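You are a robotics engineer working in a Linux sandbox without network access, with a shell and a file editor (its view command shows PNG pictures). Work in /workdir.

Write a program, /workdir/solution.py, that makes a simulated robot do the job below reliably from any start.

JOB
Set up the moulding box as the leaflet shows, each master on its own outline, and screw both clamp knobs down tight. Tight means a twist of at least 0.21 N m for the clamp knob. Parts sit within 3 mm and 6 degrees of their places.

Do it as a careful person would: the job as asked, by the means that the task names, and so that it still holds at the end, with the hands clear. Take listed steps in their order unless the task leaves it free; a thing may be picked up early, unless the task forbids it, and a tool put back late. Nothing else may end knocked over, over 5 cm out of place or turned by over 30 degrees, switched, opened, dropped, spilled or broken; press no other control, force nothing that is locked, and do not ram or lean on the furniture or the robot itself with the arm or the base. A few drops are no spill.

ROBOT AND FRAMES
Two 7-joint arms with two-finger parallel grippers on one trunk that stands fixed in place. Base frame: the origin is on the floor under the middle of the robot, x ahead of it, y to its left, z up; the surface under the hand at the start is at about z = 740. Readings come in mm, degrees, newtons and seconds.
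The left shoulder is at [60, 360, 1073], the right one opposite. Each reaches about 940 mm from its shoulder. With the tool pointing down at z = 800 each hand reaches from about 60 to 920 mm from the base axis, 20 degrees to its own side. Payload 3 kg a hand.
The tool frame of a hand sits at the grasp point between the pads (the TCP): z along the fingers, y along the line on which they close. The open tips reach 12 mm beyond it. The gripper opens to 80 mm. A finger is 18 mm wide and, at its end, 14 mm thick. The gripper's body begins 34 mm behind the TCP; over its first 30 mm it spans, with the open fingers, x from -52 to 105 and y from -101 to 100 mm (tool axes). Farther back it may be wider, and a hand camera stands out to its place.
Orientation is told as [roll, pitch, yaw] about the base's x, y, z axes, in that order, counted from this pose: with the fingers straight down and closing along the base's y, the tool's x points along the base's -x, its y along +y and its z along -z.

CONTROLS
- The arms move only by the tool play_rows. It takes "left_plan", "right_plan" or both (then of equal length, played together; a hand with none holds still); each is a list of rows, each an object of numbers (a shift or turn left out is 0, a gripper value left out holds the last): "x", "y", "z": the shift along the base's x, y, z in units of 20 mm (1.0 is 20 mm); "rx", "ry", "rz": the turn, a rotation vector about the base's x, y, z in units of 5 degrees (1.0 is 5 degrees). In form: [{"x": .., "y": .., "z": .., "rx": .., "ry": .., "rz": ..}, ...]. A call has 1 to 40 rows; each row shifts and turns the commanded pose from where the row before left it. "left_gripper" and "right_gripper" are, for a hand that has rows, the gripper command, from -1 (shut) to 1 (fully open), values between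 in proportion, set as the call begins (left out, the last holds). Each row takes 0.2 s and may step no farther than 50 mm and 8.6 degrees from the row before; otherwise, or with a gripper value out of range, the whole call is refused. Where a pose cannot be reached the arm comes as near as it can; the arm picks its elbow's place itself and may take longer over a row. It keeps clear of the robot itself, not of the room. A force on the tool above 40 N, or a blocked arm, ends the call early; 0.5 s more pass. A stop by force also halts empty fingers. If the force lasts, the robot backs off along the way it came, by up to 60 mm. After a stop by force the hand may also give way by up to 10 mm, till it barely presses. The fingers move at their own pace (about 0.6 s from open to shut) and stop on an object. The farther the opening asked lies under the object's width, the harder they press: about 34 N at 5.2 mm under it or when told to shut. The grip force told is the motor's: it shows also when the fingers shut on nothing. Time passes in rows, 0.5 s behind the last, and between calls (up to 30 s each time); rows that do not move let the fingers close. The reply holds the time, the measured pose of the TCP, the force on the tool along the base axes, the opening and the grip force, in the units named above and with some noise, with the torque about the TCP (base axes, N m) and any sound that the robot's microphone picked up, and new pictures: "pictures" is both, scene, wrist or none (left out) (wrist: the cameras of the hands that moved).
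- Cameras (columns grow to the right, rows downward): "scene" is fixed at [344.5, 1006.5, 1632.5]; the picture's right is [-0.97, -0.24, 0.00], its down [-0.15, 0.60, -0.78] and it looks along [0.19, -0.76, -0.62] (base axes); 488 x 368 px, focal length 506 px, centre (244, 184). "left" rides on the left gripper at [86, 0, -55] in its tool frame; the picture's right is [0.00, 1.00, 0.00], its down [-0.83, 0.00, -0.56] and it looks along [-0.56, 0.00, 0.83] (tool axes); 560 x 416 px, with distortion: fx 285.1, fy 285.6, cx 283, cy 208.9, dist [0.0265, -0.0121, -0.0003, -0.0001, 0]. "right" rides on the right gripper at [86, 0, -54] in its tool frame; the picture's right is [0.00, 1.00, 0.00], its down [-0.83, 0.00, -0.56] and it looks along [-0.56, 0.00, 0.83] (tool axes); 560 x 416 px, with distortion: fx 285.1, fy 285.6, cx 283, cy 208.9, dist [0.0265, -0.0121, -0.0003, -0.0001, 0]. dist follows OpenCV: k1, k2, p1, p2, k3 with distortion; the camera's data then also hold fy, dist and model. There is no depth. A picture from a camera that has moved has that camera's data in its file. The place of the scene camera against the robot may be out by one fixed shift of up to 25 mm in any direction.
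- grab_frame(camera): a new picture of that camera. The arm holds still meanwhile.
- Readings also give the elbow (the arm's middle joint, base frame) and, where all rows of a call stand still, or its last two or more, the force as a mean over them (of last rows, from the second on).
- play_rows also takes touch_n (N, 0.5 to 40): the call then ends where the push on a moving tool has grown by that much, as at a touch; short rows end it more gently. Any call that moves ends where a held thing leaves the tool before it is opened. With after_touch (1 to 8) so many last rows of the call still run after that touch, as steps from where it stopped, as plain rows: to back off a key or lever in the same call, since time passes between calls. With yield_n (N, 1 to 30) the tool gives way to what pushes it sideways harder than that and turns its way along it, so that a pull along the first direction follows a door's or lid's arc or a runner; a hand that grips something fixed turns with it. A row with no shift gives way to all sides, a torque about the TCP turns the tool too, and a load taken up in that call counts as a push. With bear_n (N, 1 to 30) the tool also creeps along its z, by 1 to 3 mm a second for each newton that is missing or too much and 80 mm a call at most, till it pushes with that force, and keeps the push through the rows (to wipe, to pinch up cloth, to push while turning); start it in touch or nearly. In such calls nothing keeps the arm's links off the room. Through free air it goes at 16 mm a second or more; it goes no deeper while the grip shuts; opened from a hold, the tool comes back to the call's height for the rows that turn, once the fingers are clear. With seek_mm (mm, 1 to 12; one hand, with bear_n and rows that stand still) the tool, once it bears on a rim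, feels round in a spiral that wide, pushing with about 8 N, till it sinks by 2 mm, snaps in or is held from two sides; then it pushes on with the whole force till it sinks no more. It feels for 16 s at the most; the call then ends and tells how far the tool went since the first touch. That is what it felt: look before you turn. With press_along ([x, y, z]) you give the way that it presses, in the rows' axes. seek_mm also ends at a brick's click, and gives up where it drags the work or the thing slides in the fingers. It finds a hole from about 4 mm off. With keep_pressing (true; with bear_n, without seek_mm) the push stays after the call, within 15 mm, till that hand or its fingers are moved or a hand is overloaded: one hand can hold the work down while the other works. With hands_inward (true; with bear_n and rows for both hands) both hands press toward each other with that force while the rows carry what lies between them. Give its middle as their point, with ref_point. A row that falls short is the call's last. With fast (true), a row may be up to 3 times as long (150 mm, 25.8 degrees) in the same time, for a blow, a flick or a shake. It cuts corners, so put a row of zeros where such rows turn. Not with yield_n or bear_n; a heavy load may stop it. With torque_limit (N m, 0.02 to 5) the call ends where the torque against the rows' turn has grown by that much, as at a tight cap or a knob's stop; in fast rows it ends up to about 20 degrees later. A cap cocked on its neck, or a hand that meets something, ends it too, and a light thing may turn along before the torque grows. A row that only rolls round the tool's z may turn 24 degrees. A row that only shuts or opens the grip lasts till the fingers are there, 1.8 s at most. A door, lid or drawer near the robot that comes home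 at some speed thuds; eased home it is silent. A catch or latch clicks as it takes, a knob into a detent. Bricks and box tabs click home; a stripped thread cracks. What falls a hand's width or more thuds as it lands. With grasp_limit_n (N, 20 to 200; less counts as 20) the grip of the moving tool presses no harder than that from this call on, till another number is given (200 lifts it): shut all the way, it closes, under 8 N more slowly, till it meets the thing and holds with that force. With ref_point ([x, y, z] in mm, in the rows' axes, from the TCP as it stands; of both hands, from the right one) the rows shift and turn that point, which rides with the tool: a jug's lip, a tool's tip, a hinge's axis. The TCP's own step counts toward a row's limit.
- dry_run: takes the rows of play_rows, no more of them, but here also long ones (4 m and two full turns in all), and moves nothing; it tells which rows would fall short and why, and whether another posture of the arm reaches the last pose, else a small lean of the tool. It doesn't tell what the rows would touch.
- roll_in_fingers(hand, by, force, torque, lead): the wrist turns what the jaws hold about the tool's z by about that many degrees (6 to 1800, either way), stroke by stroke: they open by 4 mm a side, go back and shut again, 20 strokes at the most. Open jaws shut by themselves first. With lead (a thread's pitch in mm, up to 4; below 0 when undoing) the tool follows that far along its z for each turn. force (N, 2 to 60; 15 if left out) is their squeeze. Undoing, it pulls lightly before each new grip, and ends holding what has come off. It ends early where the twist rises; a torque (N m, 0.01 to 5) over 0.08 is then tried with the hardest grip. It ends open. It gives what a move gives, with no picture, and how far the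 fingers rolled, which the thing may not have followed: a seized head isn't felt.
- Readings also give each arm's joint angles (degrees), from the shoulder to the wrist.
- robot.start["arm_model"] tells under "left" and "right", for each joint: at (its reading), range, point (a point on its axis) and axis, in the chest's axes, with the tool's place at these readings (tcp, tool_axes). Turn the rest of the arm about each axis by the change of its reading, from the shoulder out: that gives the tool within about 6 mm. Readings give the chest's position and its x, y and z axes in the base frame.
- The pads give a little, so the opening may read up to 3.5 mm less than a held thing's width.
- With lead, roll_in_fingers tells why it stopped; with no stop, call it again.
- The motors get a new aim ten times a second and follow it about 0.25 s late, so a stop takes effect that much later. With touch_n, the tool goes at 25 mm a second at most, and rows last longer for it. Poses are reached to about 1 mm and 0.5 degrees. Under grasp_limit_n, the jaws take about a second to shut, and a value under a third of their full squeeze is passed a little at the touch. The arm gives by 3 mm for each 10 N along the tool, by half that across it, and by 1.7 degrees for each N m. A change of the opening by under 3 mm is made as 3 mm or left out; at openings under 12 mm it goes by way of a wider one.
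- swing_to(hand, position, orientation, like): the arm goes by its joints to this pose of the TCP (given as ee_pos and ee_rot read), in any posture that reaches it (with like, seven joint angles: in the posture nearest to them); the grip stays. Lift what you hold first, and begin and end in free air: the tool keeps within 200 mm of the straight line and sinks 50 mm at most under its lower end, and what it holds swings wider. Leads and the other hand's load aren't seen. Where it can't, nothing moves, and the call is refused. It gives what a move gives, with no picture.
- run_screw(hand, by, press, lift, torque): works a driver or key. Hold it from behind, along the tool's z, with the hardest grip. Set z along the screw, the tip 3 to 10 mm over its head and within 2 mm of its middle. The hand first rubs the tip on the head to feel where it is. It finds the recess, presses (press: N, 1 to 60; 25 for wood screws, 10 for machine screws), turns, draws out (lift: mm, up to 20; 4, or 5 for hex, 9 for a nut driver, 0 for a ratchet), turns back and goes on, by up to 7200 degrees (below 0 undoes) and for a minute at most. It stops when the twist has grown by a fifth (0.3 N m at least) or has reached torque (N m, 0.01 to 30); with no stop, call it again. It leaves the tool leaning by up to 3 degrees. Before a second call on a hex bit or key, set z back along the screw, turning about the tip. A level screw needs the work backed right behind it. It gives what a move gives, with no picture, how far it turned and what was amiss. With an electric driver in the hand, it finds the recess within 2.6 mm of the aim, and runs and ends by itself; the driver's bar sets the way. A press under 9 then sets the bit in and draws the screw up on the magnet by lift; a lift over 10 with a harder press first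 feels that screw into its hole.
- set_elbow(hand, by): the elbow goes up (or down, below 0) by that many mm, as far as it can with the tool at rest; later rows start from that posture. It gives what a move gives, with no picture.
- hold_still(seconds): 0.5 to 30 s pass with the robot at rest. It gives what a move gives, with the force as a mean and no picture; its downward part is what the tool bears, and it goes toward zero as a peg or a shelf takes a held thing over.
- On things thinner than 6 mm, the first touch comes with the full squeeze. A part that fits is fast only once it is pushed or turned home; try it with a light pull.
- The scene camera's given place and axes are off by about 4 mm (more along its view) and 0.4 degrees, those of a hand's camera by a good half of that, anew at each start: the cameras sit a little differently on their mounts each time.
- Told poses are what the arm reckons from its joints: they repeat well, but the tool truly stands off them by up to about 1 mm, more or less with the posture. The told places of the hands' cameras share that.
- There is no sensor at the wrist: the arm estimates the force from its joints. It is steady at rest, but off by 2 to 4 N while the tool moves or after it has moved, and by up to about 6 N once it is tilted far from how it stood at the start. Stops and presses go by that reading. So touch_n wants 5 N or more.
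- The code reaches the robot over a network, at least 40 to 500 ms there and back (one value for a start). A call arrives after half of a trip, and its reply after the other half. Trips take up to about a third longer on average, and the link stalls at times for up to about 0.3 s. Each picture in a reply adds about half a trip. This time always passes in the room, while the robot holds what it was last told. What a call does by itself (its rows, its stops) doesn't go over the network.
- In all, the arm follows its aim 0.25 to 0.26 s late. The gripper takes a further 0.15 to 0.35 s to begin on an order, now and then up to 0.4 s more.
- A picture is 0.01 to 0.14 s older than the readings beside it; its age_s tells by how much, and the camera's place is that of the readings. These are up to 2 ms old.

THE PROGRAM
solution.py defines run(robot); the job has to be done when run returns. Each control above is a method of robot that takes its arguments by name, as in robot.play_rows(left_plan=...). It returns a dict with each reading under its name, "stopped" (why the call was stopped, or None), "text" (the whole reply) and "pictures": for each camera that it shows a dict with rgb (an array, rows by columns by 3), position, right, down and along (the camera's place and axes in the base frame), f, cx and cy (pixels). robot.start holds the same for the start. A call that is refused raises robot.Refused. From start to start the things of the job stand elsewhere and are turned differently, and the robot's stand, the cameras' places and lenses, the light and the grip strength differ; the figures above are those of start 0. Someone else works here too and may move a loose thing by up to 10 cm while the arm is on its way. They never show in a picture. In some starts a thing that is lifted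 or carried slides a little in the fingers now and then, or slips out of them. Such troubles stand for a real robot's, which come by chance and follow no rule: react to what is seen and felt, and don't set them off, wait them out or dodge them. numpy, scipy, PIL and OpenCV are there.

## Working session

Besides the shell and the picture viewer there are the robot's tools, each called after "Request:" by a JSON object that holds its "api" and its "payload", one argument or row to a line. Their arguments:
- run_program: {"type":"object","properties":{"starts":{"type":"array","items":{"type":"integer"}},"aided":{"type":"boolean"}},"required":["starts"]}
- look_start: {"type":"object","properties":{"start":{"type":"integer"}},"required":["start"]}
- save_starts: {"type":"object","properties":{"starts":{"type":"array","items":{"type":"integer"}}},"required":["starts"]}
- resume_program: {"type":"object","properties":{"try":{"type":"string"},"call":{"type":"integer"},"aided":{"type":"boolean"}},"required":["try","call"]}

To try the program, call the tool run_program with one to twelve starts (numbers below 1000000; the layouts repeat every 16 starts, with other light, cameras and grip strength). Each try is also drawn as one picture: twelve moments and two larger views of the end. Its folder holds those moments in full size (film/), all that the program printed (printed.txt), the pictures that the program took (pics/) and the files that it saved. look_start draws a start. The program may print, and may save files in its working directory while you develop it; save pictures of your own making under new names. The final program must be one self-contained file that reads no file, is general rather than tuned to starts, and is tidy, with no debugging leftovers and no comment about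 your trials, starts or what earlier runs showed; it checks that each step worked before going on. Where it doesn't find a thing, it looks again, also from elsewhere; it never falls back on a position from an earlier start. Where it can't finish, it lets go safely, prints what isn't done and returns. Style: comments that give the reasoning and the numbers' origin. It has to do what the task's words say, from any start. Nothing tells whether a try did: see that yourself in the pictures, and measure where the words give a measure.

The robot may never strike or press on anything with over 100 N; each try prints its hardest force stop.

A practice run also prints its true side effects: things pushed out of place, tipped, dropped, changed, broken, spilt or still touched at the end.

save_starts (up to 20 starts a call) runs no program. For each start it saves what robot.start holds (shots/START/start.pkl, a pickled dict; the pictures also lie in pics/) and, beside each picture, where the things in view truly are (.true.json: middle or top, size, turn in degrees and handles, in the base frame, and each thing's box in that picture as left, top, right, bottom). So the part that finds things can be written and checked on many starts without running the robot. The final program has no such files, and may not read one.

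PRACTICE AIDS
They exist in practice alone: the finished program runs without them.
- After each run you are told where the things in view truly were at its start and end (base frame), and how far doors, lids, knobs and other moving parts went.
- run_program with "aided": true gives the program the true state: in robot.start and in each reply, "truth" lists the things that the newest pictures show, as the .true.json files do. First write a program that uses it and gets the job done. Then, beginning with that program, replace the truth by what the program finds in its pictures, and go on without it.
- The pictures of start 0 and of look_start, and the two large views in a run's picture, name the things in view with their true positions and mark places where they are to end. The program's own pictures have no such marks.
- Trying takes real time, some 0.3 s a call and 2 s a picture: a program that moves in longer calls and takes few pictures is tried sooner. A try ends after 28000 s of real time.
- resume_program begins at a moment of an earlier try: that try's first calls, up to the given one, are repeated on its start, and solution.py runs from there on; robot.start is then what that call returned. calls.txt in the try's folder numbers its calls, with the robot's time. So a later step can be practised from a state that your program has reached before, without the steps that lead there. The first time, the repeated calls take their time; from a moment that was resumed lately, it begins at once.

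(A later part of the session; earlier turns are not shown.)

```bash
cd /workdir && cat src/f_scene.py
```

```text
# ---------------------------------------------------------------- what is where

FOUND = 0.4  # right poses score 0.55 and more, wrong ones under 0.35
STILL_THERE = 0.55  # right poses are sharp by 0.7 and more, bare wood by under 0.45
PUSH = 110  # the task warns that someone may move a loose thing by 100 mm


class Seat(Thing):
    """A part's place in the board's frame. entry: from how high over it the part is guided."""

    def __init__(self, shape, pose, entry):
        super().__init__(shape, pose)
        self.entry, self.filled = entry, False
        self.tight, self.turned = shape is not KNOB, 0.0


def leaflet_steps():
    """The seats, step by step in the leaflet's order."""
    ends = (np.eye(4), turn(z=180))
    return (
        [Seat(shape, shift(x, 0, BOARD_TOP), 5) for shape, x in zip(MASTERS, KEY_X.values())],
        [Seat(LONG_WALL, end @ shift(0, LONG_GROOVE_Y, GROOVE_FLOOR), 6) for end in ends],
        [Seat(END_WALL, end @ shift(END_GROOVE_X, 0, GROOVE_FLOOR) @ turn(z=90), WALL_HEIGHT)
         for end in ends],
        [Seat(STRAP, end @ shift(STUD_X - STRAP_HOLE_X, 0, HEEL_TOP), STUD_TOP - HEEL_TOP)
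         for end in ends],
        [Seat(KNOB, end @ shift(STUD_X, 0, KNOB_LOOSE), STUD_TOP - KNOB_LOOSE) for end in ends])


def overlap(a, b):
    """Whether the middle of either thing lies within the other."""
    return any(box_distance(moved(invert(one.pose), [other.middle]), one.shape.bounds[None]) < 3
               for one, other in ((a, b), (b, a)))


class Scene:
    """What is known of the table, and the ways of looking at it."""

    def __init__(self, robot):
        self.link = Link(robot)
        self.arms = [Arm(self.link, hand) for hand in ("left", "right")]
        self.steps = leaflet_steps()
        self.seats = list(itertools.chain(*self.steps))
        self.board = self.leaflet = None  # their poses
        self.table = None  # its outline
        self.surveyed = False
        self.loose = []  # the parts that lie about, where they were last seen
        self.lost = []  # things that are no longer there, where they were last known to be
        # Each new look over the table is taken from a little elsewhere.
        self.outlooks = itertools.cycle([(0, 0), (-40, 30), (25, -30)])

    def on_board(self, but=None):
        things = [Thing(POSTS, np.eye(4))] + [seat for seat in self.seats if seat.filled]
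        return [thing.carried(self.board) for thing in things if thing is not but]

    def kit(self, but=None):
        """The board and the parts that are known. Only these can hide one another."""
        things = [thing for thing in self.loose if thing is not but]
        if self.board is not None:
            things += [Thing(BOARD, self.board), *self.on_board(but)]
        return things

    def things(self, but=None):
        return self.kit(but) + ([] if self.leaflet is None else [Thing(LEAFLET, self.leaflet)])

    def missing(self):
        """The shapes of the parts whose whereabouts are not known."""
        shapes = [seat.shape for seat in self.seats if not seat.filled]
        for thing in self.loose + [arm.load for arm in self.arms if arm.load]:
            shapes.remove(thing.shape)
        return shapes

    def travel(self, arm, goal):
        """Take a hand to a pose by a free way, with the other hand out of the way."""
        other = self.arms[arm is self.arms[0]]
        if goal is not arm.home and max(apart(other.pose, other.home)) > 10:
            self.travel(other, other.home)
        for _ in range(2):
            arm.raise_elbow()
            if arm.move(*Room(self.things()).route(arm, goal), step=30 if arm.load else 42):
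                return
            if self.link.readings["stopped"]:
                break
        arm.shunned.append(goal)
        raise Trouble(f"the {arm.hand} hand did not get where it was sent")

    def overview(self):
        """Two pictures from each hand that cover the table, from over the leaflet's 265 mm."""
        views, (ahead, yaw) = [], next(self.outlooks)
        for arm in self.arms:
            arm.grip(80)
            for x in (660, 430):
                goal = tool_pose((x + ahead, 70 + 310 * arm.side, TABLE + 280), yaw)
                if self.leaflet is None:
                    arm.move(goal)
                else:
                    self.travel(arm, goal)
                views.append(arm.view(self.things()))
        return views

    def views_round(self, spot, height, arm=None):
        """Pictures of a spot from three sides, from as near to this height as the hand gets."""
        arm = arm or min(self.arms, key=lambda arm: length(arm.shoulder - spot))
        room, bearing, views = Room(self.things()), arm.bearing(spot), []
        if not arm.load:
            arm.grip(80)
        for yaw in (bearing - 75, bearing, bearing + 75):
            # So far behind the spot, the camera has it in the middle of the picture.
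            over = spot + moved(turn(z=yaw), (45 - 0.48 * height, 0, height))
            goals = (tool_pose(over + moved(turn(z=bearing), (-back, 0, up)), yaw)
                     for back in range(0, 300, 25) for up in (0, 35, 70))
            for goal in goals:
                if (arm.reaches(goal) and arm.posture(goal).slack > 15
                        and room.clearance(arm, goal, arm.opening, arm.load) > 20):
                    self.travel(arm, goal)
                    views.append(arm.view(self.things()))
                    break
        if not views:
            raise Trouble("there is no place to look from")
        return views

    def fit_board(self, views, pose, spreads, reaches):
        """Fit the board together with the parts on it, which hide much of it."""
        riders = [seat for seat in self.seats if seat.filled and seat.shape is not KNOB]
        among = [Thing(POSTS, pose), *self.loose]
        among += [seat.carried(pose) for seat in self.seats if seat.filled and seat.shape is KNOB]
        among += [arm.load.carried(view.tool) for arm in self.arms if arm.load for view in views]
        return fit(views, Thing(BOARD, pose), among, spreads, reaches=reaches, riders=riders)

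    def find_board(self, views):
        clears = [view.clear_of([]) for view in views]
        poses = footprint_peaks(views, clears, BOARD, self.table, 4, 3)
        if self.board is not None:  # pushed aside, it still lies the same way round
            poses = [pose @ turn(z=180 * (apart(pose, self.board)[1] > 90)) for pose in poses]
        found = best_of(self.fit_board(views, pose, ON_A_FLAT, (10, 6, 4, 3, 2)) for pose in poses)
        print("  find board", found.pose[:3, 3].round(1), round(heading(found.pose), 1), np.round(found[1:], 2))  # DEBUG
        if found.score < FOUND / 2 or found.sharp < STILL_THERE:
            raise Trouble("the board is not to be seen")
        self.board = found.pose

    def calibrate(self, arm, far_views):
        """Find the camera's true place on the hand, from the board seen from several sides.

        Only from near do the outlines tell for sure which way round the board lies.
        """
        views = self.views_round(self.board[:3, 3], 175, arm) + far_views
        model, among, results = [Thing(BOARD, np.eye(4))], self.on_board(), []
        for board in (self.board, self.board @ turn(z=180)):
            def arrange(unknowns, view):
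                return (shift(*unknowns[:2]) @ board @ turn(z=unknowns[2]),
                        view.camera @ nudge(unknowns[3:]))

            # The task puts the mount's error at 2 to 3 mm and 0.25 degrees.
            unknowns = align(views, model, among, arrange,
                             (9, 9, 9, 3, 3, 4, 0.3, 0.3, 0.3), (8, 5, 3, 2, 2))
            pose, fix = arrange(unknowns, views[0])[0], nudge(unknowns[3:])
            fixed = [view.seen_from(view.camera @ fix) for view in views]
            results.append((judge(fixed, model, pose, among), fix, fixed))
            print("  calibrate", arm.hand, unknowns.round(2), np.round(results[-1][0][1:], 2))  # DEBUG
        found, arm.fix, views = max(results, key=lambda result: result[0].score)
        if found.score < FOUND:
            raise Trouble("the board is not to be seen from near")
        self.board = found.pose
        return views

    def look_round(self):
        """Find the table, the board, the leaflet and the parts that stand upright."""
        self.board = self.leaflet = None
        for arm in self.arms:
            arm.fix = np.eye(4)
        views = self.overview()
        self.table = find_table(views)
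        self.find_board(views)
        self.leaflet = find_leaflet(views)
        views = self.calibrate(self.arms[1], views[2:]) + self.calibrate(self.arms[0], views[:2])
        # What is found first no longer confuses the search for what stands behind it.
        for least in (0.75, FOUND):
            fits = [(shape, found) for shape in dict.fromkeys(self.missing())
                    for found in self.upright_fits(views, shape, self.table, 6)]
            for shape, found in sorted(fits, key=lambda entry: -entry[1].score):
                thing = Thing(shape, found.pose)
                if (found.score > least and shape in self.missing()
                        and not any(overlap(thing, other) for other in self.loose)):
                    self.loose.append(thing)
                    print("  found", least, shape.name, thing.middle.round(1), round(heading(thing.pose), 1), np.round(found[1:], 2))  # DEBUG
        self.surveyed = True

    def clears_for(self, views, shape, height):
        """Masks for a search: without the like-coloured things, and what may hide the part."""
        things = self.things()
        alike = [thing for thing in things if thing.shape.colour in (shape.colour, "paper")]
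        return [view.clear_of(alike) * view.clear_of(things, height) for view in views]

    def upright_fits(self, views, shape, region, count):
        """Fits at the likeliest places for a part that stands upright on the table."""
        clears, among = self.clears_for(views, shape, TABLE + shape.middle[2]), self.kit()
        guesses = [Thing(shape, pose)
                   for pose in footprint_peaks(views, clears, shape, region, 2, count)]
        return [fit(best_views(views, guess, among), guess, among) for guess in guesses]

    def round_about(self, thing, reach):
        """The part of the table within so far of a thing."""
        x, y, reach = *thing.middle[:2], reach + thing.shape.radius
        return np.clip(rectangle(x - reach, x + reach, y - reach, y + reach),
                       self.table.min(0) - 20, self.table.max(0) + 20)

    def find_again(self, views, thing):
        """Where a close picture has a part that was known to be here."""
        standing = tilt(thing.pose) < 2
        spreads = (20, 20, 0.7, 0.3, 0.3, 20) if standing else (6, 6, 0.7, 2, 2, 6)
        found = best_of((fit(views, thing, self.kit(), spreads, reaches=reaches)
                         for reaches in ((4, 3, 2, 2), (10, 6, 4, 3, 2, 2))), "sharp")
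        if standing and found.sharp < 0.9:  # a wall that was pushed lengthwise still fits fairly
            other = best_of(self.upright_fits(views, thing.shape, self.round_about(thing, PUSH), 2))
            if other.sharp > found.sharp + 0.06 and other.score > 0.6:
                return other
        return found

    def tumbled_fit(self, views, shape, spot):
        views = best_views(views, Thing(shape, shift(*spot - shape.middle)), self.kit())
        return any_pose(views, self.clears_for(views, shape, spot[2]), shape, spot, self.kit())

    def search(self, views, shape, region):
        """Look closely at the likeliest spots in these pictures. Tells whether the part was there."""
        spots = []
        for height in (TABLE, TABLE + BOARD_TOP + 1, TABLE + HEEL_TOP + 1):
            for spot in colour_spots(views, self.clears_for(views, shape, height), shape, region, 2):
                if all(length(spot - other) > shape.radius for other in spots):
                    spots.append(spot)
        fits = self.upright_fits(views, shape, region, 2)
        fits += [self.tumbled_fit(views, shape, spot) for spot in spots]
        guesses = []
        for found in sorted(fits, key=lambda found: -found.score):
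            guess = Thing(shape, found.pose)
            print("  guess", shape.name, guess.middle.round(), "tilt", round(tilt(guess.pose)), np.round(found[1:], 2))  # DEBUG
            if found.score > FOUND / 3 and all(
                    length(guess.middle - other.middle) > shape.radius / 2 for other in guesses):
                guesses.append(guess)
        return any(self.examine(guess, self.views_round(guess.middle, 80 + shape.radius))
                   for guess in guesses[:3])

    def examine(self, guess, views):
        """Find in close pictures how a part lies that is about there, and note it."""
        shape, among = guess.shape, self.kit()
        fits = self.upright_fits(views, shape, self.round_about(guess, shape.radius), 1)
        fits += [fit(views, guess, among, ANY_WAY), self.tumbled_fit(views, shape, guess.middle)]
        fits += [fit(views, seat.carried(self.board), among, ANY_WAY) for seat in self.seats
                 if seat.shape is shape and not seat.filled
                 and length(seat.carried(self.board).middle - guess.middle) < shape.radius]
        for one in fits:  # DEBUG
            print("    ", moved(one.pose, shape.middle).round(1), "tilt", round(tilt(one.pose)), np.round(one[1:], 2), round(right_side_up(views, Thing(shape, one.pose)), 2))  # DEBUG
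        found = max(fits, key=lambda one: one.score * right_side_up(views, Thing(shape, one.pose)))
        thing = Thing(shape, found.pose)
        if shape is STRAP and tilt(thing.pose) > 90:  # its two faces are alike
            thing.pose = thing.pose @ about(shape.middle, turn(x=180))
        if tilt(thing.pose) < 8 and thing.pose[2, 3] < TABLE + 4:
            thing.pose = fit(views, Thing(shape, upright(thing.pose)), among).pose
        print("  examined", shape.name, thing.middle.round(1), "tilt", round(tilt(thing.pose)), round(heading(thing.pose)), np.round(found[1:], 2))  # DEBUG
        if (found.score < FOUND / 2 or found.score + found.sharp < FOUND + STILL_THERE
                or any(overlap(thing, other) for other in self.loose)):
            return False
        for seat in self.seats:
            if seat.shape is shape and not seat.filled and self.is_home(seat, thing.pose):
                seat.filled = True
                return True
        self.loose.append(thing)
        return True

    def is_home(self, seat, pose):
        """Whether a part at this pose is in its seat, by the task's 3 mm and 6 degrees."""
        want = seat.carried(self.board)
        off = Thing(seat.shape, pose).middle - want.middle
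        if seat.shape is KNOB:  # it may be turned any way, and be anywhere on the thread
            return length(off[:2]) < 3 and abs(off[2]) < 9 and tilt(pose) < 6
        return length(off) < 3 and min(
            apart(pose, want.pose @ twin)[1] for twin in seat.shape.twins) < 6

    def find_board_again(self, arm):
        self.find_board(self.views_round(self.board[:3, 3], 260, arm))
        self.lost = [thing for thing in self.lost if thing.shape is not BOARD]

    def find_lost(self):
        """Search for a lost part, first round where it was last."""
        thing = self.lost.pop()
        if thing.shape in self.missing():
            views = self.views_round(np.r_[thing.middle[:2], TABLE], 230)
            if not self.search(views, thing.shape, self.round_about(thing, PUSH)):
                self.find_missing()

    def find_missing(self):
        """Search all over the table for each part that is missing."""
        views = self.overview() + self.views_round(self.board[:3, 3], 230)
        for shape in self.missing():
            self.search(views, shape, self.table)
```

```bash
cd /workdir && cat src/g_job.py src/z_main.py; cat dev/tail.py dev/v.py dev/p.sh build.sh
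```

```text
# ---------------------------------------------------------------- the job

PITCH = 1.25  # of the studs' M8 thread
THREAD = 6 * 360  # the turn from where a knob rests on the thread to where it meets the strap
TWIST = 0.3  # N m: the 0.21 asked for, and a margin for the arm's estimate of it
PATIENCE = 16  # moves and mishaps that one part may take
AWKWARD = 20  # from this cost of a plan on, it may pay to set the part down and take it anew
# Spreads in the tool's axes for a part that has stayed put in the fingers, and one that has slid.
HELD_FIRM = (0.7, 0.7, 0.7, 0.7, 1, 2)
HELD_SLID = (3, 0.7, 5, 0.7, 6, 2)


class Job(Scene):
    """The handling of the parts."""

    def take(self, thing, plan):
        """Pick a part up. Tells whether it was done; if the part has shifted, it is not."""
        arm, grasp, shape = plan.arm, plan.grasp, thing.shape
        opening = grasp.width + WIDER_TO_TAKE
        self.travel(arm, shift(z=HOVER) @ thing.pose @ grasp.pose)
        arm.grip(opening)
        views = [arm.view(self.things())]
        self.loose.remove(thing)
        found = self.find_again(views, thing)
        print("take", shape.name, arm.hand, "cost", round(plan.cost, 1), "lean", round(180 - tilt(thing.pose @ grasp.pose)), (found.pose[:3, 3] - thing.pose[:3, 3]).round(1), turn_between(thing.pose, found.pose).round(1), np.round(found[1:], 2))  # DEBUG
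        there = found.sharp > STILL_THERE and found.score > FOUND / 2
        if there:
            shifted = np.greater(apart(found.pose, thing.pose), (8, 8)).any()
            thing.pose = found.pose
            if shifted:
                self.loose.append(thing)
                return False
        at = thing.pose @ grasp.pose
        try:
            if not there:
                raise Trouble(f"the {shape.name} is no longer where it was")
            arm.move(shift(z=35) @ at, step=12)
            if arm.feel(at) > 2.5:
                arm.shunned.append(at)
                raise Trouble(f"the fingers met something at the {shape.name}")
            arm.grip(0)
            print("  width", arm.opening, "for", round(grasp.width, 1), arm.reading("grasp_force"), (arm.pose[:3, 3] - at[:3, 3]).round(1))  # DEBUG
            if not -4 < arm.opening - grasp.width < 3:
                arm.shunned.append(at)
                arm.grip(max(opening, arm.opening + WIDER_TO_LEAVE))
                raise Trouble(f"the fingers did not close on the {shape.name} as they should")
        except Trouble:
            self.lost.append(thing)
            arm.rise(HOVER)
            raise
        # The pads have drawn the part to the middle between them.
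        held = invert(arm.pose) @ thing.pose
        arm.load = Thing(shape, shift(y=-(held @ grasp.pose)[1, 3]) @ held)
        arm.rise(30, step=10)
        return True

    def look_at_load(self, arm, view):
        """See how the part sits in the fingers now. Tells whether it has slid."""
        def fit_from(slide, spreads, reaches):
            held = arm.load.carried(view.tool @ slide)
            return fit([view], held, self.kit(), spreads, view.tool, reaches)

        firm = fit_from(np.eye(4), HELD_FIRM, (6, 4, 3, 2, 2))
        slid = best_of((fit_from(slide, HELD_SLID, (12, 8, 5, 3, 2, 2))
                        for slide in (np.eye(4), shift(z=5), turn(y=8), turn(y=-8))), "sharp")
        for name, one in (("firm", firm), ("slid", slid)):  # DEBUG
            change = invert(view.tool) @ one.pose  # DEBUG
            print("  ", name, (moved(change, arm.load.shape.middle) - arm.load.middle).round(1), turn_between(arm.load.pose, change).round(1), np.round(one[1:], 2), arm.opening)  # DEBUG
        found = slid if slid.sharp > firm.sharp + 0.12 else firm
        return invert(view.tool) @ found.pose, found is slid

    def look_at_board(self, view):
        """The board as this picture has it, which shares the picture's errors with the load."""
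        # Its many parallel edges may be mistaken for each other, so a few starts are tried.
        found = best_of((self.fit_board([view], self.board @ shift(x), (3, 3, 0.5, 0.01, 0.01, 1),
                                        (8, 5, 3, 2, 2)) for x in (0, -3, 3)), "sharp")
        print("   board", (found.pose[:3, 3] - self.board[:3, 3]).round(2), turn_between(self.board, found.pose).round(2), np.round(found[1:], 2))  # DEBUG
        if found.sharp < STILL_THERE:
            self.lost.append(Thing(BOARD, self.board))
            raise Trouble("the board is no longer where it was")
        self.board = found.pose

    def lower_into(self, arm, seat, place):
        """Bring the held part down into a place on the board. Tells whether it went in."""
        def aim(height):
            return shift(z=height) @ self.board @ place @ invert(held)

        # A first look from over the studs, a second from as low as they hide nothing.
        held, over_studs = arm.load.pose, STUD_TOP + 6 + sag(seat.shape) - place[2, 3]
        for height in (max(over_studs, seat.entry + 30), max(seat.entry + 12, 42)):
            self.travel(arm, aim(height))
            view = arm.view(self.things())
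            held, has_slid = self.look_at_load(arm, view)
            if has_slid:
                arm.load.pose = held
            self.look_at_board(view)
            if has_slid and not (arm.reaches(aim(0)) and Room(self.things()).clearance(
                    arm, aim(1), arm.opening + WIDER_TO_LEAVE) > 0):
                raise Trouble(f"the {seat.shape.name} sits askew in the fingers")
        arm.move(aim(seat.entry + 12), step=12)
        arm.move(aim(seat.entry + 4), step=3)
        print("   off aim", (arm.pose[:3, 3] - aim(seat.entry + 4)[:3, 3]).round(2), turn_between(aim(0), arm.pose).round(2))  # DEBUG
        # What misses its key, groove or stud stays 4 mm high or more.
        arm.feel(aim(-5))
        print("   stopped", (arm.pose[:3, 3] - aim(0)[:3, 3]).round(2), arm.reading("ft_force"), arm.reading("ft_torque"))  # DEBUG
        for _ in range(2):
            if arm.pose[2, 3] - aim(0)[2, 3] > 3:
                arm.play([{}] * 5, bear_n=10, seek_mm=4, press_along=[0, 0, -1])
                print("   SEEK", (arm.pose[:3, 3] - aim(0)[:3, 3]).round(2), self.link.readings["stopped"])  # DEBUG
        return arm.pose[2, 3] - aim(0)[2, 3] <= 3

    def put_in(self, arm, seat, goal):
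        """Seat the held part, let go of it and see that it is in."""
        place = invert(self.board) @ goal
        if not any(self.lower_into(arm, seat, place) for _ in range(2)):
            raise Trouble(f"the {seat.shape.name} does not go in")
        arm.load, seat.filled, seat.pose = None, True, place
        arm.grip(arm.opening + WIDER_TO_LEAVE + 1)
        arm.rise(HOVER)
        view = arm.view(self.things())
        self.look_at_board(view)
        if not self.sits([view], seat):
            self.inspect([seat], self.views_round(seat.carried(self.board).middle, 110, arm))

    def sits(self, views, seat):
        """Whether these pictures show a seat's part in it."""
        want = seat.carried(self.board)
        yaws = (0, 20, 40) if seat.shape is KNOB else (0,)
        found = best_of((fit(views, Thing(seat.shape, want.pose @ turn(z=yaw)), self.kit(but=seat),
                             (2, 2, 1, 1.5, 1.5, 10 if seat.shape is KNOB else 3))
                         for yaw in yaws), "sharp")
        print("   placed", seat.shape.name, (moved(found.pose, seat.shape.middle) - want.middle).round(2), turn_between(want.pose, found.pose).round(1), np.round(found[1:], 2))  # DEBUG
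        return found.sharp > STILL_THERE - 0.1 and self.is_home(seat, found.pose)

    def inspect(self, seats, views):
        """Count as lost each of these seats' parts that the pictures do not show in place."""
        self.board = self.fit_board(views, self.board, ON_A_FLAT, (6, 4, 3, 2)).pose
        amiss = [seat for seat in seats if not self.sits(views, seat)]
        for seat in amiss:
            seat.filled = False
            self.lost.append(seat.carried(self.board))
        if amiss:
            raise Trouble(f"the {amiss[0].shape.name} is not in its place")

    def set_down(self, arm, goal):
        """Stand the held part on the table at this pose."""
        shape = arm.load.shape
        self.travel(arm, shift(z=40) @ goal @ invert(arm.load.pose))
        arm.load.pose = self.look_at_load(arm, arm.view(self.things()))[0]
        at = goal @ invert(arm.load.pose)
        arm.move(shift(z=max(20, TABLE + 20 - lowest(at, arm.opening))) @ at, step=8)
        arm.feel(shift(z=-20) @ at)
        thing, arm.load = arm.load.carried(arm.pose), None
        print("  set down", shape.name, thing.middle.round(1), (arm.pose[:3, 3] - at[:3, 3]).round(1), "tilt", round(tilt(thing.pose)))  # DEBUG
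        self.loose.append(thing)
        arm.grip(arm.opening + WIDER_TO_TAKE)
        arm.rise(max(HOVER, thing.corners[:, 2].max() + 25 - lowest(arm.pose, arm.opening)))
        if tilt(thing.pose) < 4:
            thing.pose = upright(thing.pose)
            return
        views = self.views_round(thing.middle, 80 + shape.radius)
        self.loose.remove(thing)
        if not self.examine(thing, views):
            self.lost.append(thing)
            raise Trouble(f"the {shape.name} did not stay where it was set down")

    def put_aside(self, arm):
        """Set down, as it is and anywhere, a part that could not be seated."""
        room, grasp = Room(self.things()), Grasp(invert(arm.load.pose), arm.opening, 0)
        now = arm.load.carried(arm.pose)
        for up in [UP] * bool(tilt(now.pose) < 30) + [now.pose[2, :3]]:
            plan = resting_plan(room, self.table, arm, now, grasp, up, now.middle)
            if plan:
                return self.set_down(arm, plan.goal)
        raise Trouble(f"there is no place for the {now.shape.name}")

    def tighten(self, seat):
        """Screw down a knob that sits on its stud."""
        plan = screwing_plan(Room(self.things(but=seat)), self.arms, seat.carried(self.board))
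        if plan is None:
            raise Trouble("no hand can turn the clamp knob")
        arm, grasp = plan.arm, plan.grasp
        self.travel(arm, shift(z=HOVER) @ self.board @ seat.pose @ grasp.pose)
        arm.grip(grasp.width + WIDER_TO_TAKE)
        self.look_at_board(arm.view(self.things()))
        at = self.board @ seat.pose @ grasp.pose
        arm.move(shift(z=30) @ at, step=12)
        if arm.feel(at) > 2.5:
            arm.rise(HOVER)
            raise Trouble("the fingers met something at the clamp knob")
        # Two turns to spare; with more, the fingers would follow the thread down into the strap.
        turned, stop = 0.0, ""
        while turned < THREAD + 720 - 6 and not stop:
            reply = self.link.call("roll_in_fingers", hand=arm.hand, force=20, torque=TWIST,
                                   by=min(1800, THREAD + 720 - turned), lead=PITCH)
            turned, stop = turned + max(abs(reply["fingers rolled"]), 6), reply["stopped"] or ""
            print("   rolled", reply["fingers rolled"], (arm.pose[:3, 3] - at[:3, 3]).round(2), reply["stopped"])  # DEBUG
        seat.turned += turned
        seat.pose[2, 3] = max(KNOB_TIGHT, KNOB_LOOSE - seat.turned * PITCH / 360)
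        arm.rise(HOVER)
        if "torque asked" not in stop or seat.turned < THREAD / 2:
            self.inspect([seat], self.views_round(seat.carried(self.board).middle, 110, arm))
            raise Trouble("the clamp knob did not come tight")
        seat.pose[2, 3], seat.tight = KNOB_TIGHT, True

    def fill_one(self, seats):
        """Seat one part of this step, or else bring one nearer to that."""
        def seatings(room, thing):
            return {seat: seating_plan(room, self.arms, thing, self.board @ seat.pose)
                    for seat in seats if seat.shape is thing.shape and tilt(thing.pose) < 25}

        def at_hand():
            return [thing for thing in self.loose if any(thing.shape is seat.shape for seat in seats)]

        if not at_hand():
            self.find_missing()
            if not at_hand():
                raise NotFound(f"the {seats[0].shape.name} is not to be found")
            return
        # What has fallen on the board is in the way of the others.
        plate = Room([Thing(BOARD, self.board)])
        parts = [thing for thing in at_hand() if plate.gap_to(thing) < 4] or at_hand()
        rooms = {thing: Room(self.things(but=thing)) for thing in parts}
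        plans = {(thing, seat): plan for thing in parts
                 for seat, plan in seatings(rooms[thing], thing).items()}

        def cost_with_twin(pair):
            twin = [cost_of(plan) for (thing, seat), plan in plans.items()
                    if thing is not pair[0] and seat is not pair[1] and thing.shape is pair[0].shape]
            return cost_of(plans[pair]) + 0.9 * min([*twin, 2 * AWKWARD])

        thing, seat = min(plans, key=cost_with_twin, default=(None, None))
        plan = plans.get((thing, seat))
        if cost_of(plan) > AWKWARD:
            for part, room in rooms.items():
                detour = turning_plan(room, self.arms, part, self.table, lambda stood, room=room: min(
                    map(cost_of, seatings(room, stood).values())))
                print("  detour", part.shape.name, round(cost_of(detour), 1), "direct", round(cost_of(plan), 1))  # DEBUG
                if cost_of(detour) < cost_of(plan):
                    thing, seat, plan = part, None, detour
                    break
        if not plan:
            self.loose.remove(parts[0])
            self.lost.append(parts[0])  # perhaps it lies otherwise than it seemed to
            raise NotFound(f"no hand can get at the {parts[0].shape.name}")
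        if self.take(thing, plan):
            if seat:
                self.put_in(plan.arm, seat, plan.goal)
            else:
                self.set_down(plan.arm, plan.goal)

    def undone(self):
        return [seat for seat in self.seats if not (seat.filled and seat.tight)]

    def advance(self):
        """Do the next thing that is to be done. Tells whether all is done and seen to be."""
        holder = next((arm for arm in self.arms if arm.load), None)
        step = next((step for step in self.steps if set(step) & set(self.undone())), [])
        unscrewed = [seat for seat in step if seat.filled and not seat.tight]
        if not self.surveyed:
            self.look_round()
        elif any(thing.shape is BOARD for thing in self.lost):
            self.find_board_again(holder)
        elif holder:
            self.put_aside(holder)
        elif self.lost:
            self.find_lost()
        elif unscrewed:
            self.tighten(unscrewed[0])
        elif step:
            self.fill_one([seat for seat in step if not seat.filled])
        else:
            self.inspect(self.seats, self.views_round(self.board[:3, 3], 210))
            return True
        return False

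    def clear_away(self):
        """Set down what a hand still holds, and take both hands clear of the work."""
        for arm in self.arms:
            try:
                if arm.load:
                    self.put_aside(arm)
                self.travel(arm, arm.home)
            except Trouble as trouble:
                print(f"Trouble: {trouble}.")

    def do(self):
        fewest, patience, done = len(self.seats), PATIENCE, False
        while not done and patience > 0:
            patience -= 1
            try:
                done = self.advance()
            except Trouble as trouble:
                print(f"Trouble: {trouble}.")
                if isinstance(trouble, Dropped):
                    self.lost.append(trouble.thing)
                if isinstance(trouble, NotFound):
                    patience -= PATIENCE // 4
            if len(self.undone()) < fewest:
                fewest, patience = len(self.undone()), PATIENCE
        self.clear_away()
        for seat in self.undone():
            print(f"Not done: one {seat.shape.name} is not {'tight' if seat.filled else 'in place'}.")
def run(robot):
    Job(robot).do()
def run(robot):
    import pickle, time, traceback
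    np.set_printoptions(suppress=True, linewidth=200, legacy="1.25")
    log = []
    plain = Arm.view
    def view(self, things):
        v = plain(self, things)
        picture = self.link.readings["pictures"][self.hand]
        import sys
        entry = dict(picture); entry["rgb"] = cv2.imencode(".png", picture["rgb"])[1]
        log.append(dict(pic=entry, hand=self.hand, camera=v.camera, tool=v.tool, opening=self.opening, fix=self.fix, by=sys._getframe(1).f_code.co_name,
                        load=self.load and (self.load.shape.name, self.load.pose.copy()), board=job.board, leaflet=job.leaflet, t=self.link.readings["t"],
                        placed=[(t.shape.name, t.pose) for t in job.seats if t.filled], loose=[(t.shape.name, t.pose) for t in job.loose], truth=self.link.readings.get("truth")))
        print("      [pic %d #%d t=%.0f]" % (len(log) - 1, count[0], self.link.readings["t"]))
        return v
    Arm.view = view
    calls = open("replies.txt", "w")
    plain_call = Link.call
    count = [0]
    def call(self, control, **arguments):
        count[0] += 1
        brief = {k: (len(v) if k.endswith("_plan") else v) for k, v in arguments.items()}
        calls.write(f"#{count[0]} {control} {brief}\n"); calls.flush()
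        reply = plain_call(self, control, **arguments)
        if control != "grab_frame":
            h = arguments.get("hand") or ("left" if "left_plan" in arguments else "right")
            o = "right" if h == "left" else "left"
            calls.write("    " + " | ".join(l for l in reply["text"].splitlines() if not l.startswith((o + "_", "chest", "truth")) and "elbow" not in l)[:900] + "\n"); calls.flush()
        return reply
    Link.call = call
    job = Job(robot)
    t0 = time.time()
    try:
        job.do()
    finally:
        pickle.dump(log, open("log.pkl", "wb"))
        print("\n" * 3 + " " * 1500 + "real %.0f cpu %.0f" % (time.time() - t0, time.process_time()))
import sys,pickle,json,time; sys.path.insert(0,'/workdir'); sys.path.insert(0,'/workdir/dev')
from solution import *
from sheet import sheet
def told(p):
    u,_,v=np.linalg.svd(np.array([p['right'],p['down'],p['along']]).T); T=np.eye(4); T[:3,:3]=u@v; T[:3,3]=p['position']; return T
DOWN_=np.diag([-1.,1,-1,1])
def mkview(p,ee=None,w=80,fix=np.eye(4)):
    if ee is None: ee=p['ee']
    T=np.eye(4); T[:3,3]=ee[0]; T[:3,:3]=ee[1]
    return View(p,told(p)@fix,T,w,[])
def startviews(s):
    d=pickle.load(open(f'/workdir/shots/{s}/start.pkl','rb'))
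    return [mkview(d['pictures'][h],(d[h+'_ee_pos'],(turn(*d[h+'_ee_rot'])@DOWN_)[:3,:3])) for h in('left','right')]
def truth(s):
    T={}
    for c in ['scene','left','right']:
        for t in json.load(open(f'/workdir/shots/{s}/pics/000_{c}.true.json'))['things']: T[(t['name'],tuple(t['centre']))]=t
    return list(T.values())
BY={s.name:s for s in (*MASTERS,LONG_WALL,END_WALL,STRAP,KNOB)}; BY['moulding board']=BOARD
def true_pose(t):
    s=BY[t['name']]; return shift(*t['centre'][:2],t['foot_top_z'][0])@turn(z=t['yaw'])@shift(*-s.middle[:2])
def draw(view,items,scale=1,crop=None,clear=None):
    im=cv2.resize(view.image.astype(np.uint8)[:,:,::-1],None,fx=scale,fy=scale,interpolation=cv2.INTER_CUBIC)
    if clear is not None: im[cv2.resize(clear,None,fx=scale,fy=scale)<.5]//=2
    for shape,pose in items:
        pts=contour(view,shape,pose)[0]
        pts=np.vstack([pts]+[m[0] for m in shape.marks])
        for u in (view.pixels(moved(pose,pts))+.5)*scale:
            if 0<=u[0]<im.shape[1] and 0<=u[1]<im.shape[0]: im[int(u[1]),int(u[0])]=(0,255,0)
    if crop is not None:
        c=((view.pixels(crop[0])+.5)*scale).astype(int); w=int(crop[1]*scale); im=cv2.copyMakeBorder(im,w,w,w,w,0); c=np.clip(c,0,[im.shape[1]-2*w,im.shape[0]-2*w]); im=im[c[1]:c[1]+2*w,c[0]:c[0]+2*w]
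    return im
def show(T): return '[%.1f %.1f %.1f] rpy [%.1f %.1f %.1f]'%(*T[:3,3],*Rotation.from_matrix(T[:3,:3]).as_euler('xyz',degrees=True))
import glob
def load(run):
    r,_,st=str(run).partition('_')
    d=glob.glob(f'/workdir/runs/{int(r):03d}_start{st or "*"}')[0]
    L=pickle.load(open(d+'/log.pkl','rb'))
    for e in L:
        e['pic']['rgb']=cv2.imdecode(e['pic']['rgb'],1)
    return L
def lview(e,fix=None):
    cam=e['camera'] if fix is None else e['camera']@invert(e['fix'])@fix
    return View(e['pic'],cam,e['tool'],e['opening'])
def ltruth(L):
    T={}
    for e in L:
        tr=e['truth']
        if tr is None: continue
        for t in tr: T[(t['name'],tuple(t['centre']))]=t
    return list(T.values())
class FakeRobot:
    def __init__(s,n): s.start=pickle.load(open(f'/workdir/shots/{n}/start.pkl','rb'))
    class Refused(Exception): pass
def ljob(e,n):
    j=Job(FakeRobot(n)); j.board=e['board']; j.leaflet=e['leaflet']
    j.loose=[Thing(BY[a],p) for a,p in e['loose']]
    for a,p in e['placed']:
        st=min((st for st in j.seats if st.shape is BY[a]),key=lambda st:length(st.pose[:3,3]-p[:3,3])); st.filled=True; st.pose=p
    return j
def lthings(e,load_=True):
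    th=[Thing(BY[a],p) for a,p in e['loose']]
    if e['board'] is not None: th+=[Thing(BOARD,e['board']),Thing(POSTS,e['board'])]+[Thing(BY[a],e['board']@p) for a,p in e['placed']]
    if load_ and e['load']: th+=[Thing(BY[e['load'][0]],e['tool']@e['load'][1])]
    return th
def lview(e,fix=None):
    cam=e['camera'] if fix is None else e['camera']@invert(e['fix'])@fix
    return View(e['pic'],cam,e['tool'],e['opening'],lthings(e)+([Thing(LEAFLET,e['leaflet'])] if e['leaflet'] is not None else []))
#!/bin/sh
# compact print of a run: p.sh 012_start6 [from] [to]
python3 - "$@" <<'P'
import sys,re
t=open('/workdir/runs/%s/printed.txt'%sys.argv[1]).read()
out=[];pic=''
for l in t.splitlines():
    m=re.match(r'\s*\[pic (\d+) #(\d+) t=(\d+)',l)
    if m: pic='p%s#%s'%(m[1],m[2]); continue
    if not l.strip(): continue
    l=re.sub(r'(\d\.\d\d)\d+',r'\1',l); l=re.sub(r'\s+',' ',l); l=l.replace('[ ','[').replace(' ]',']').replace('; the commanded pose is now the measured one','')
    out.append((pic+' ' if pic else ' ')+l.strip()); pic=''
a=int(sys.argv[2]) if len(sys.argv)>2 else 0; b=int(sys.argv[3]) if len(sys.argv)>3 else 10**6
print('\n'.join(out[a:b]))
P
#!/bin/sh
cd /workdir; python3 - "$@" <<'P'
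import glob,sys
files=sorted(glob.glob('src/[a-x]_*.py'))+(sys.argv[1:] or glob.glob('src/z_*.py'))
s='\n\n\n'.join(open(f).read().strip('\n') for f in files)+'\n'
if not sys.argv[1:]: s=''.join(l for l in s.splitlines(True) if not l.rstrip().endswith('# DEBUG'))
open('solution.py','w').write(s)
P
```

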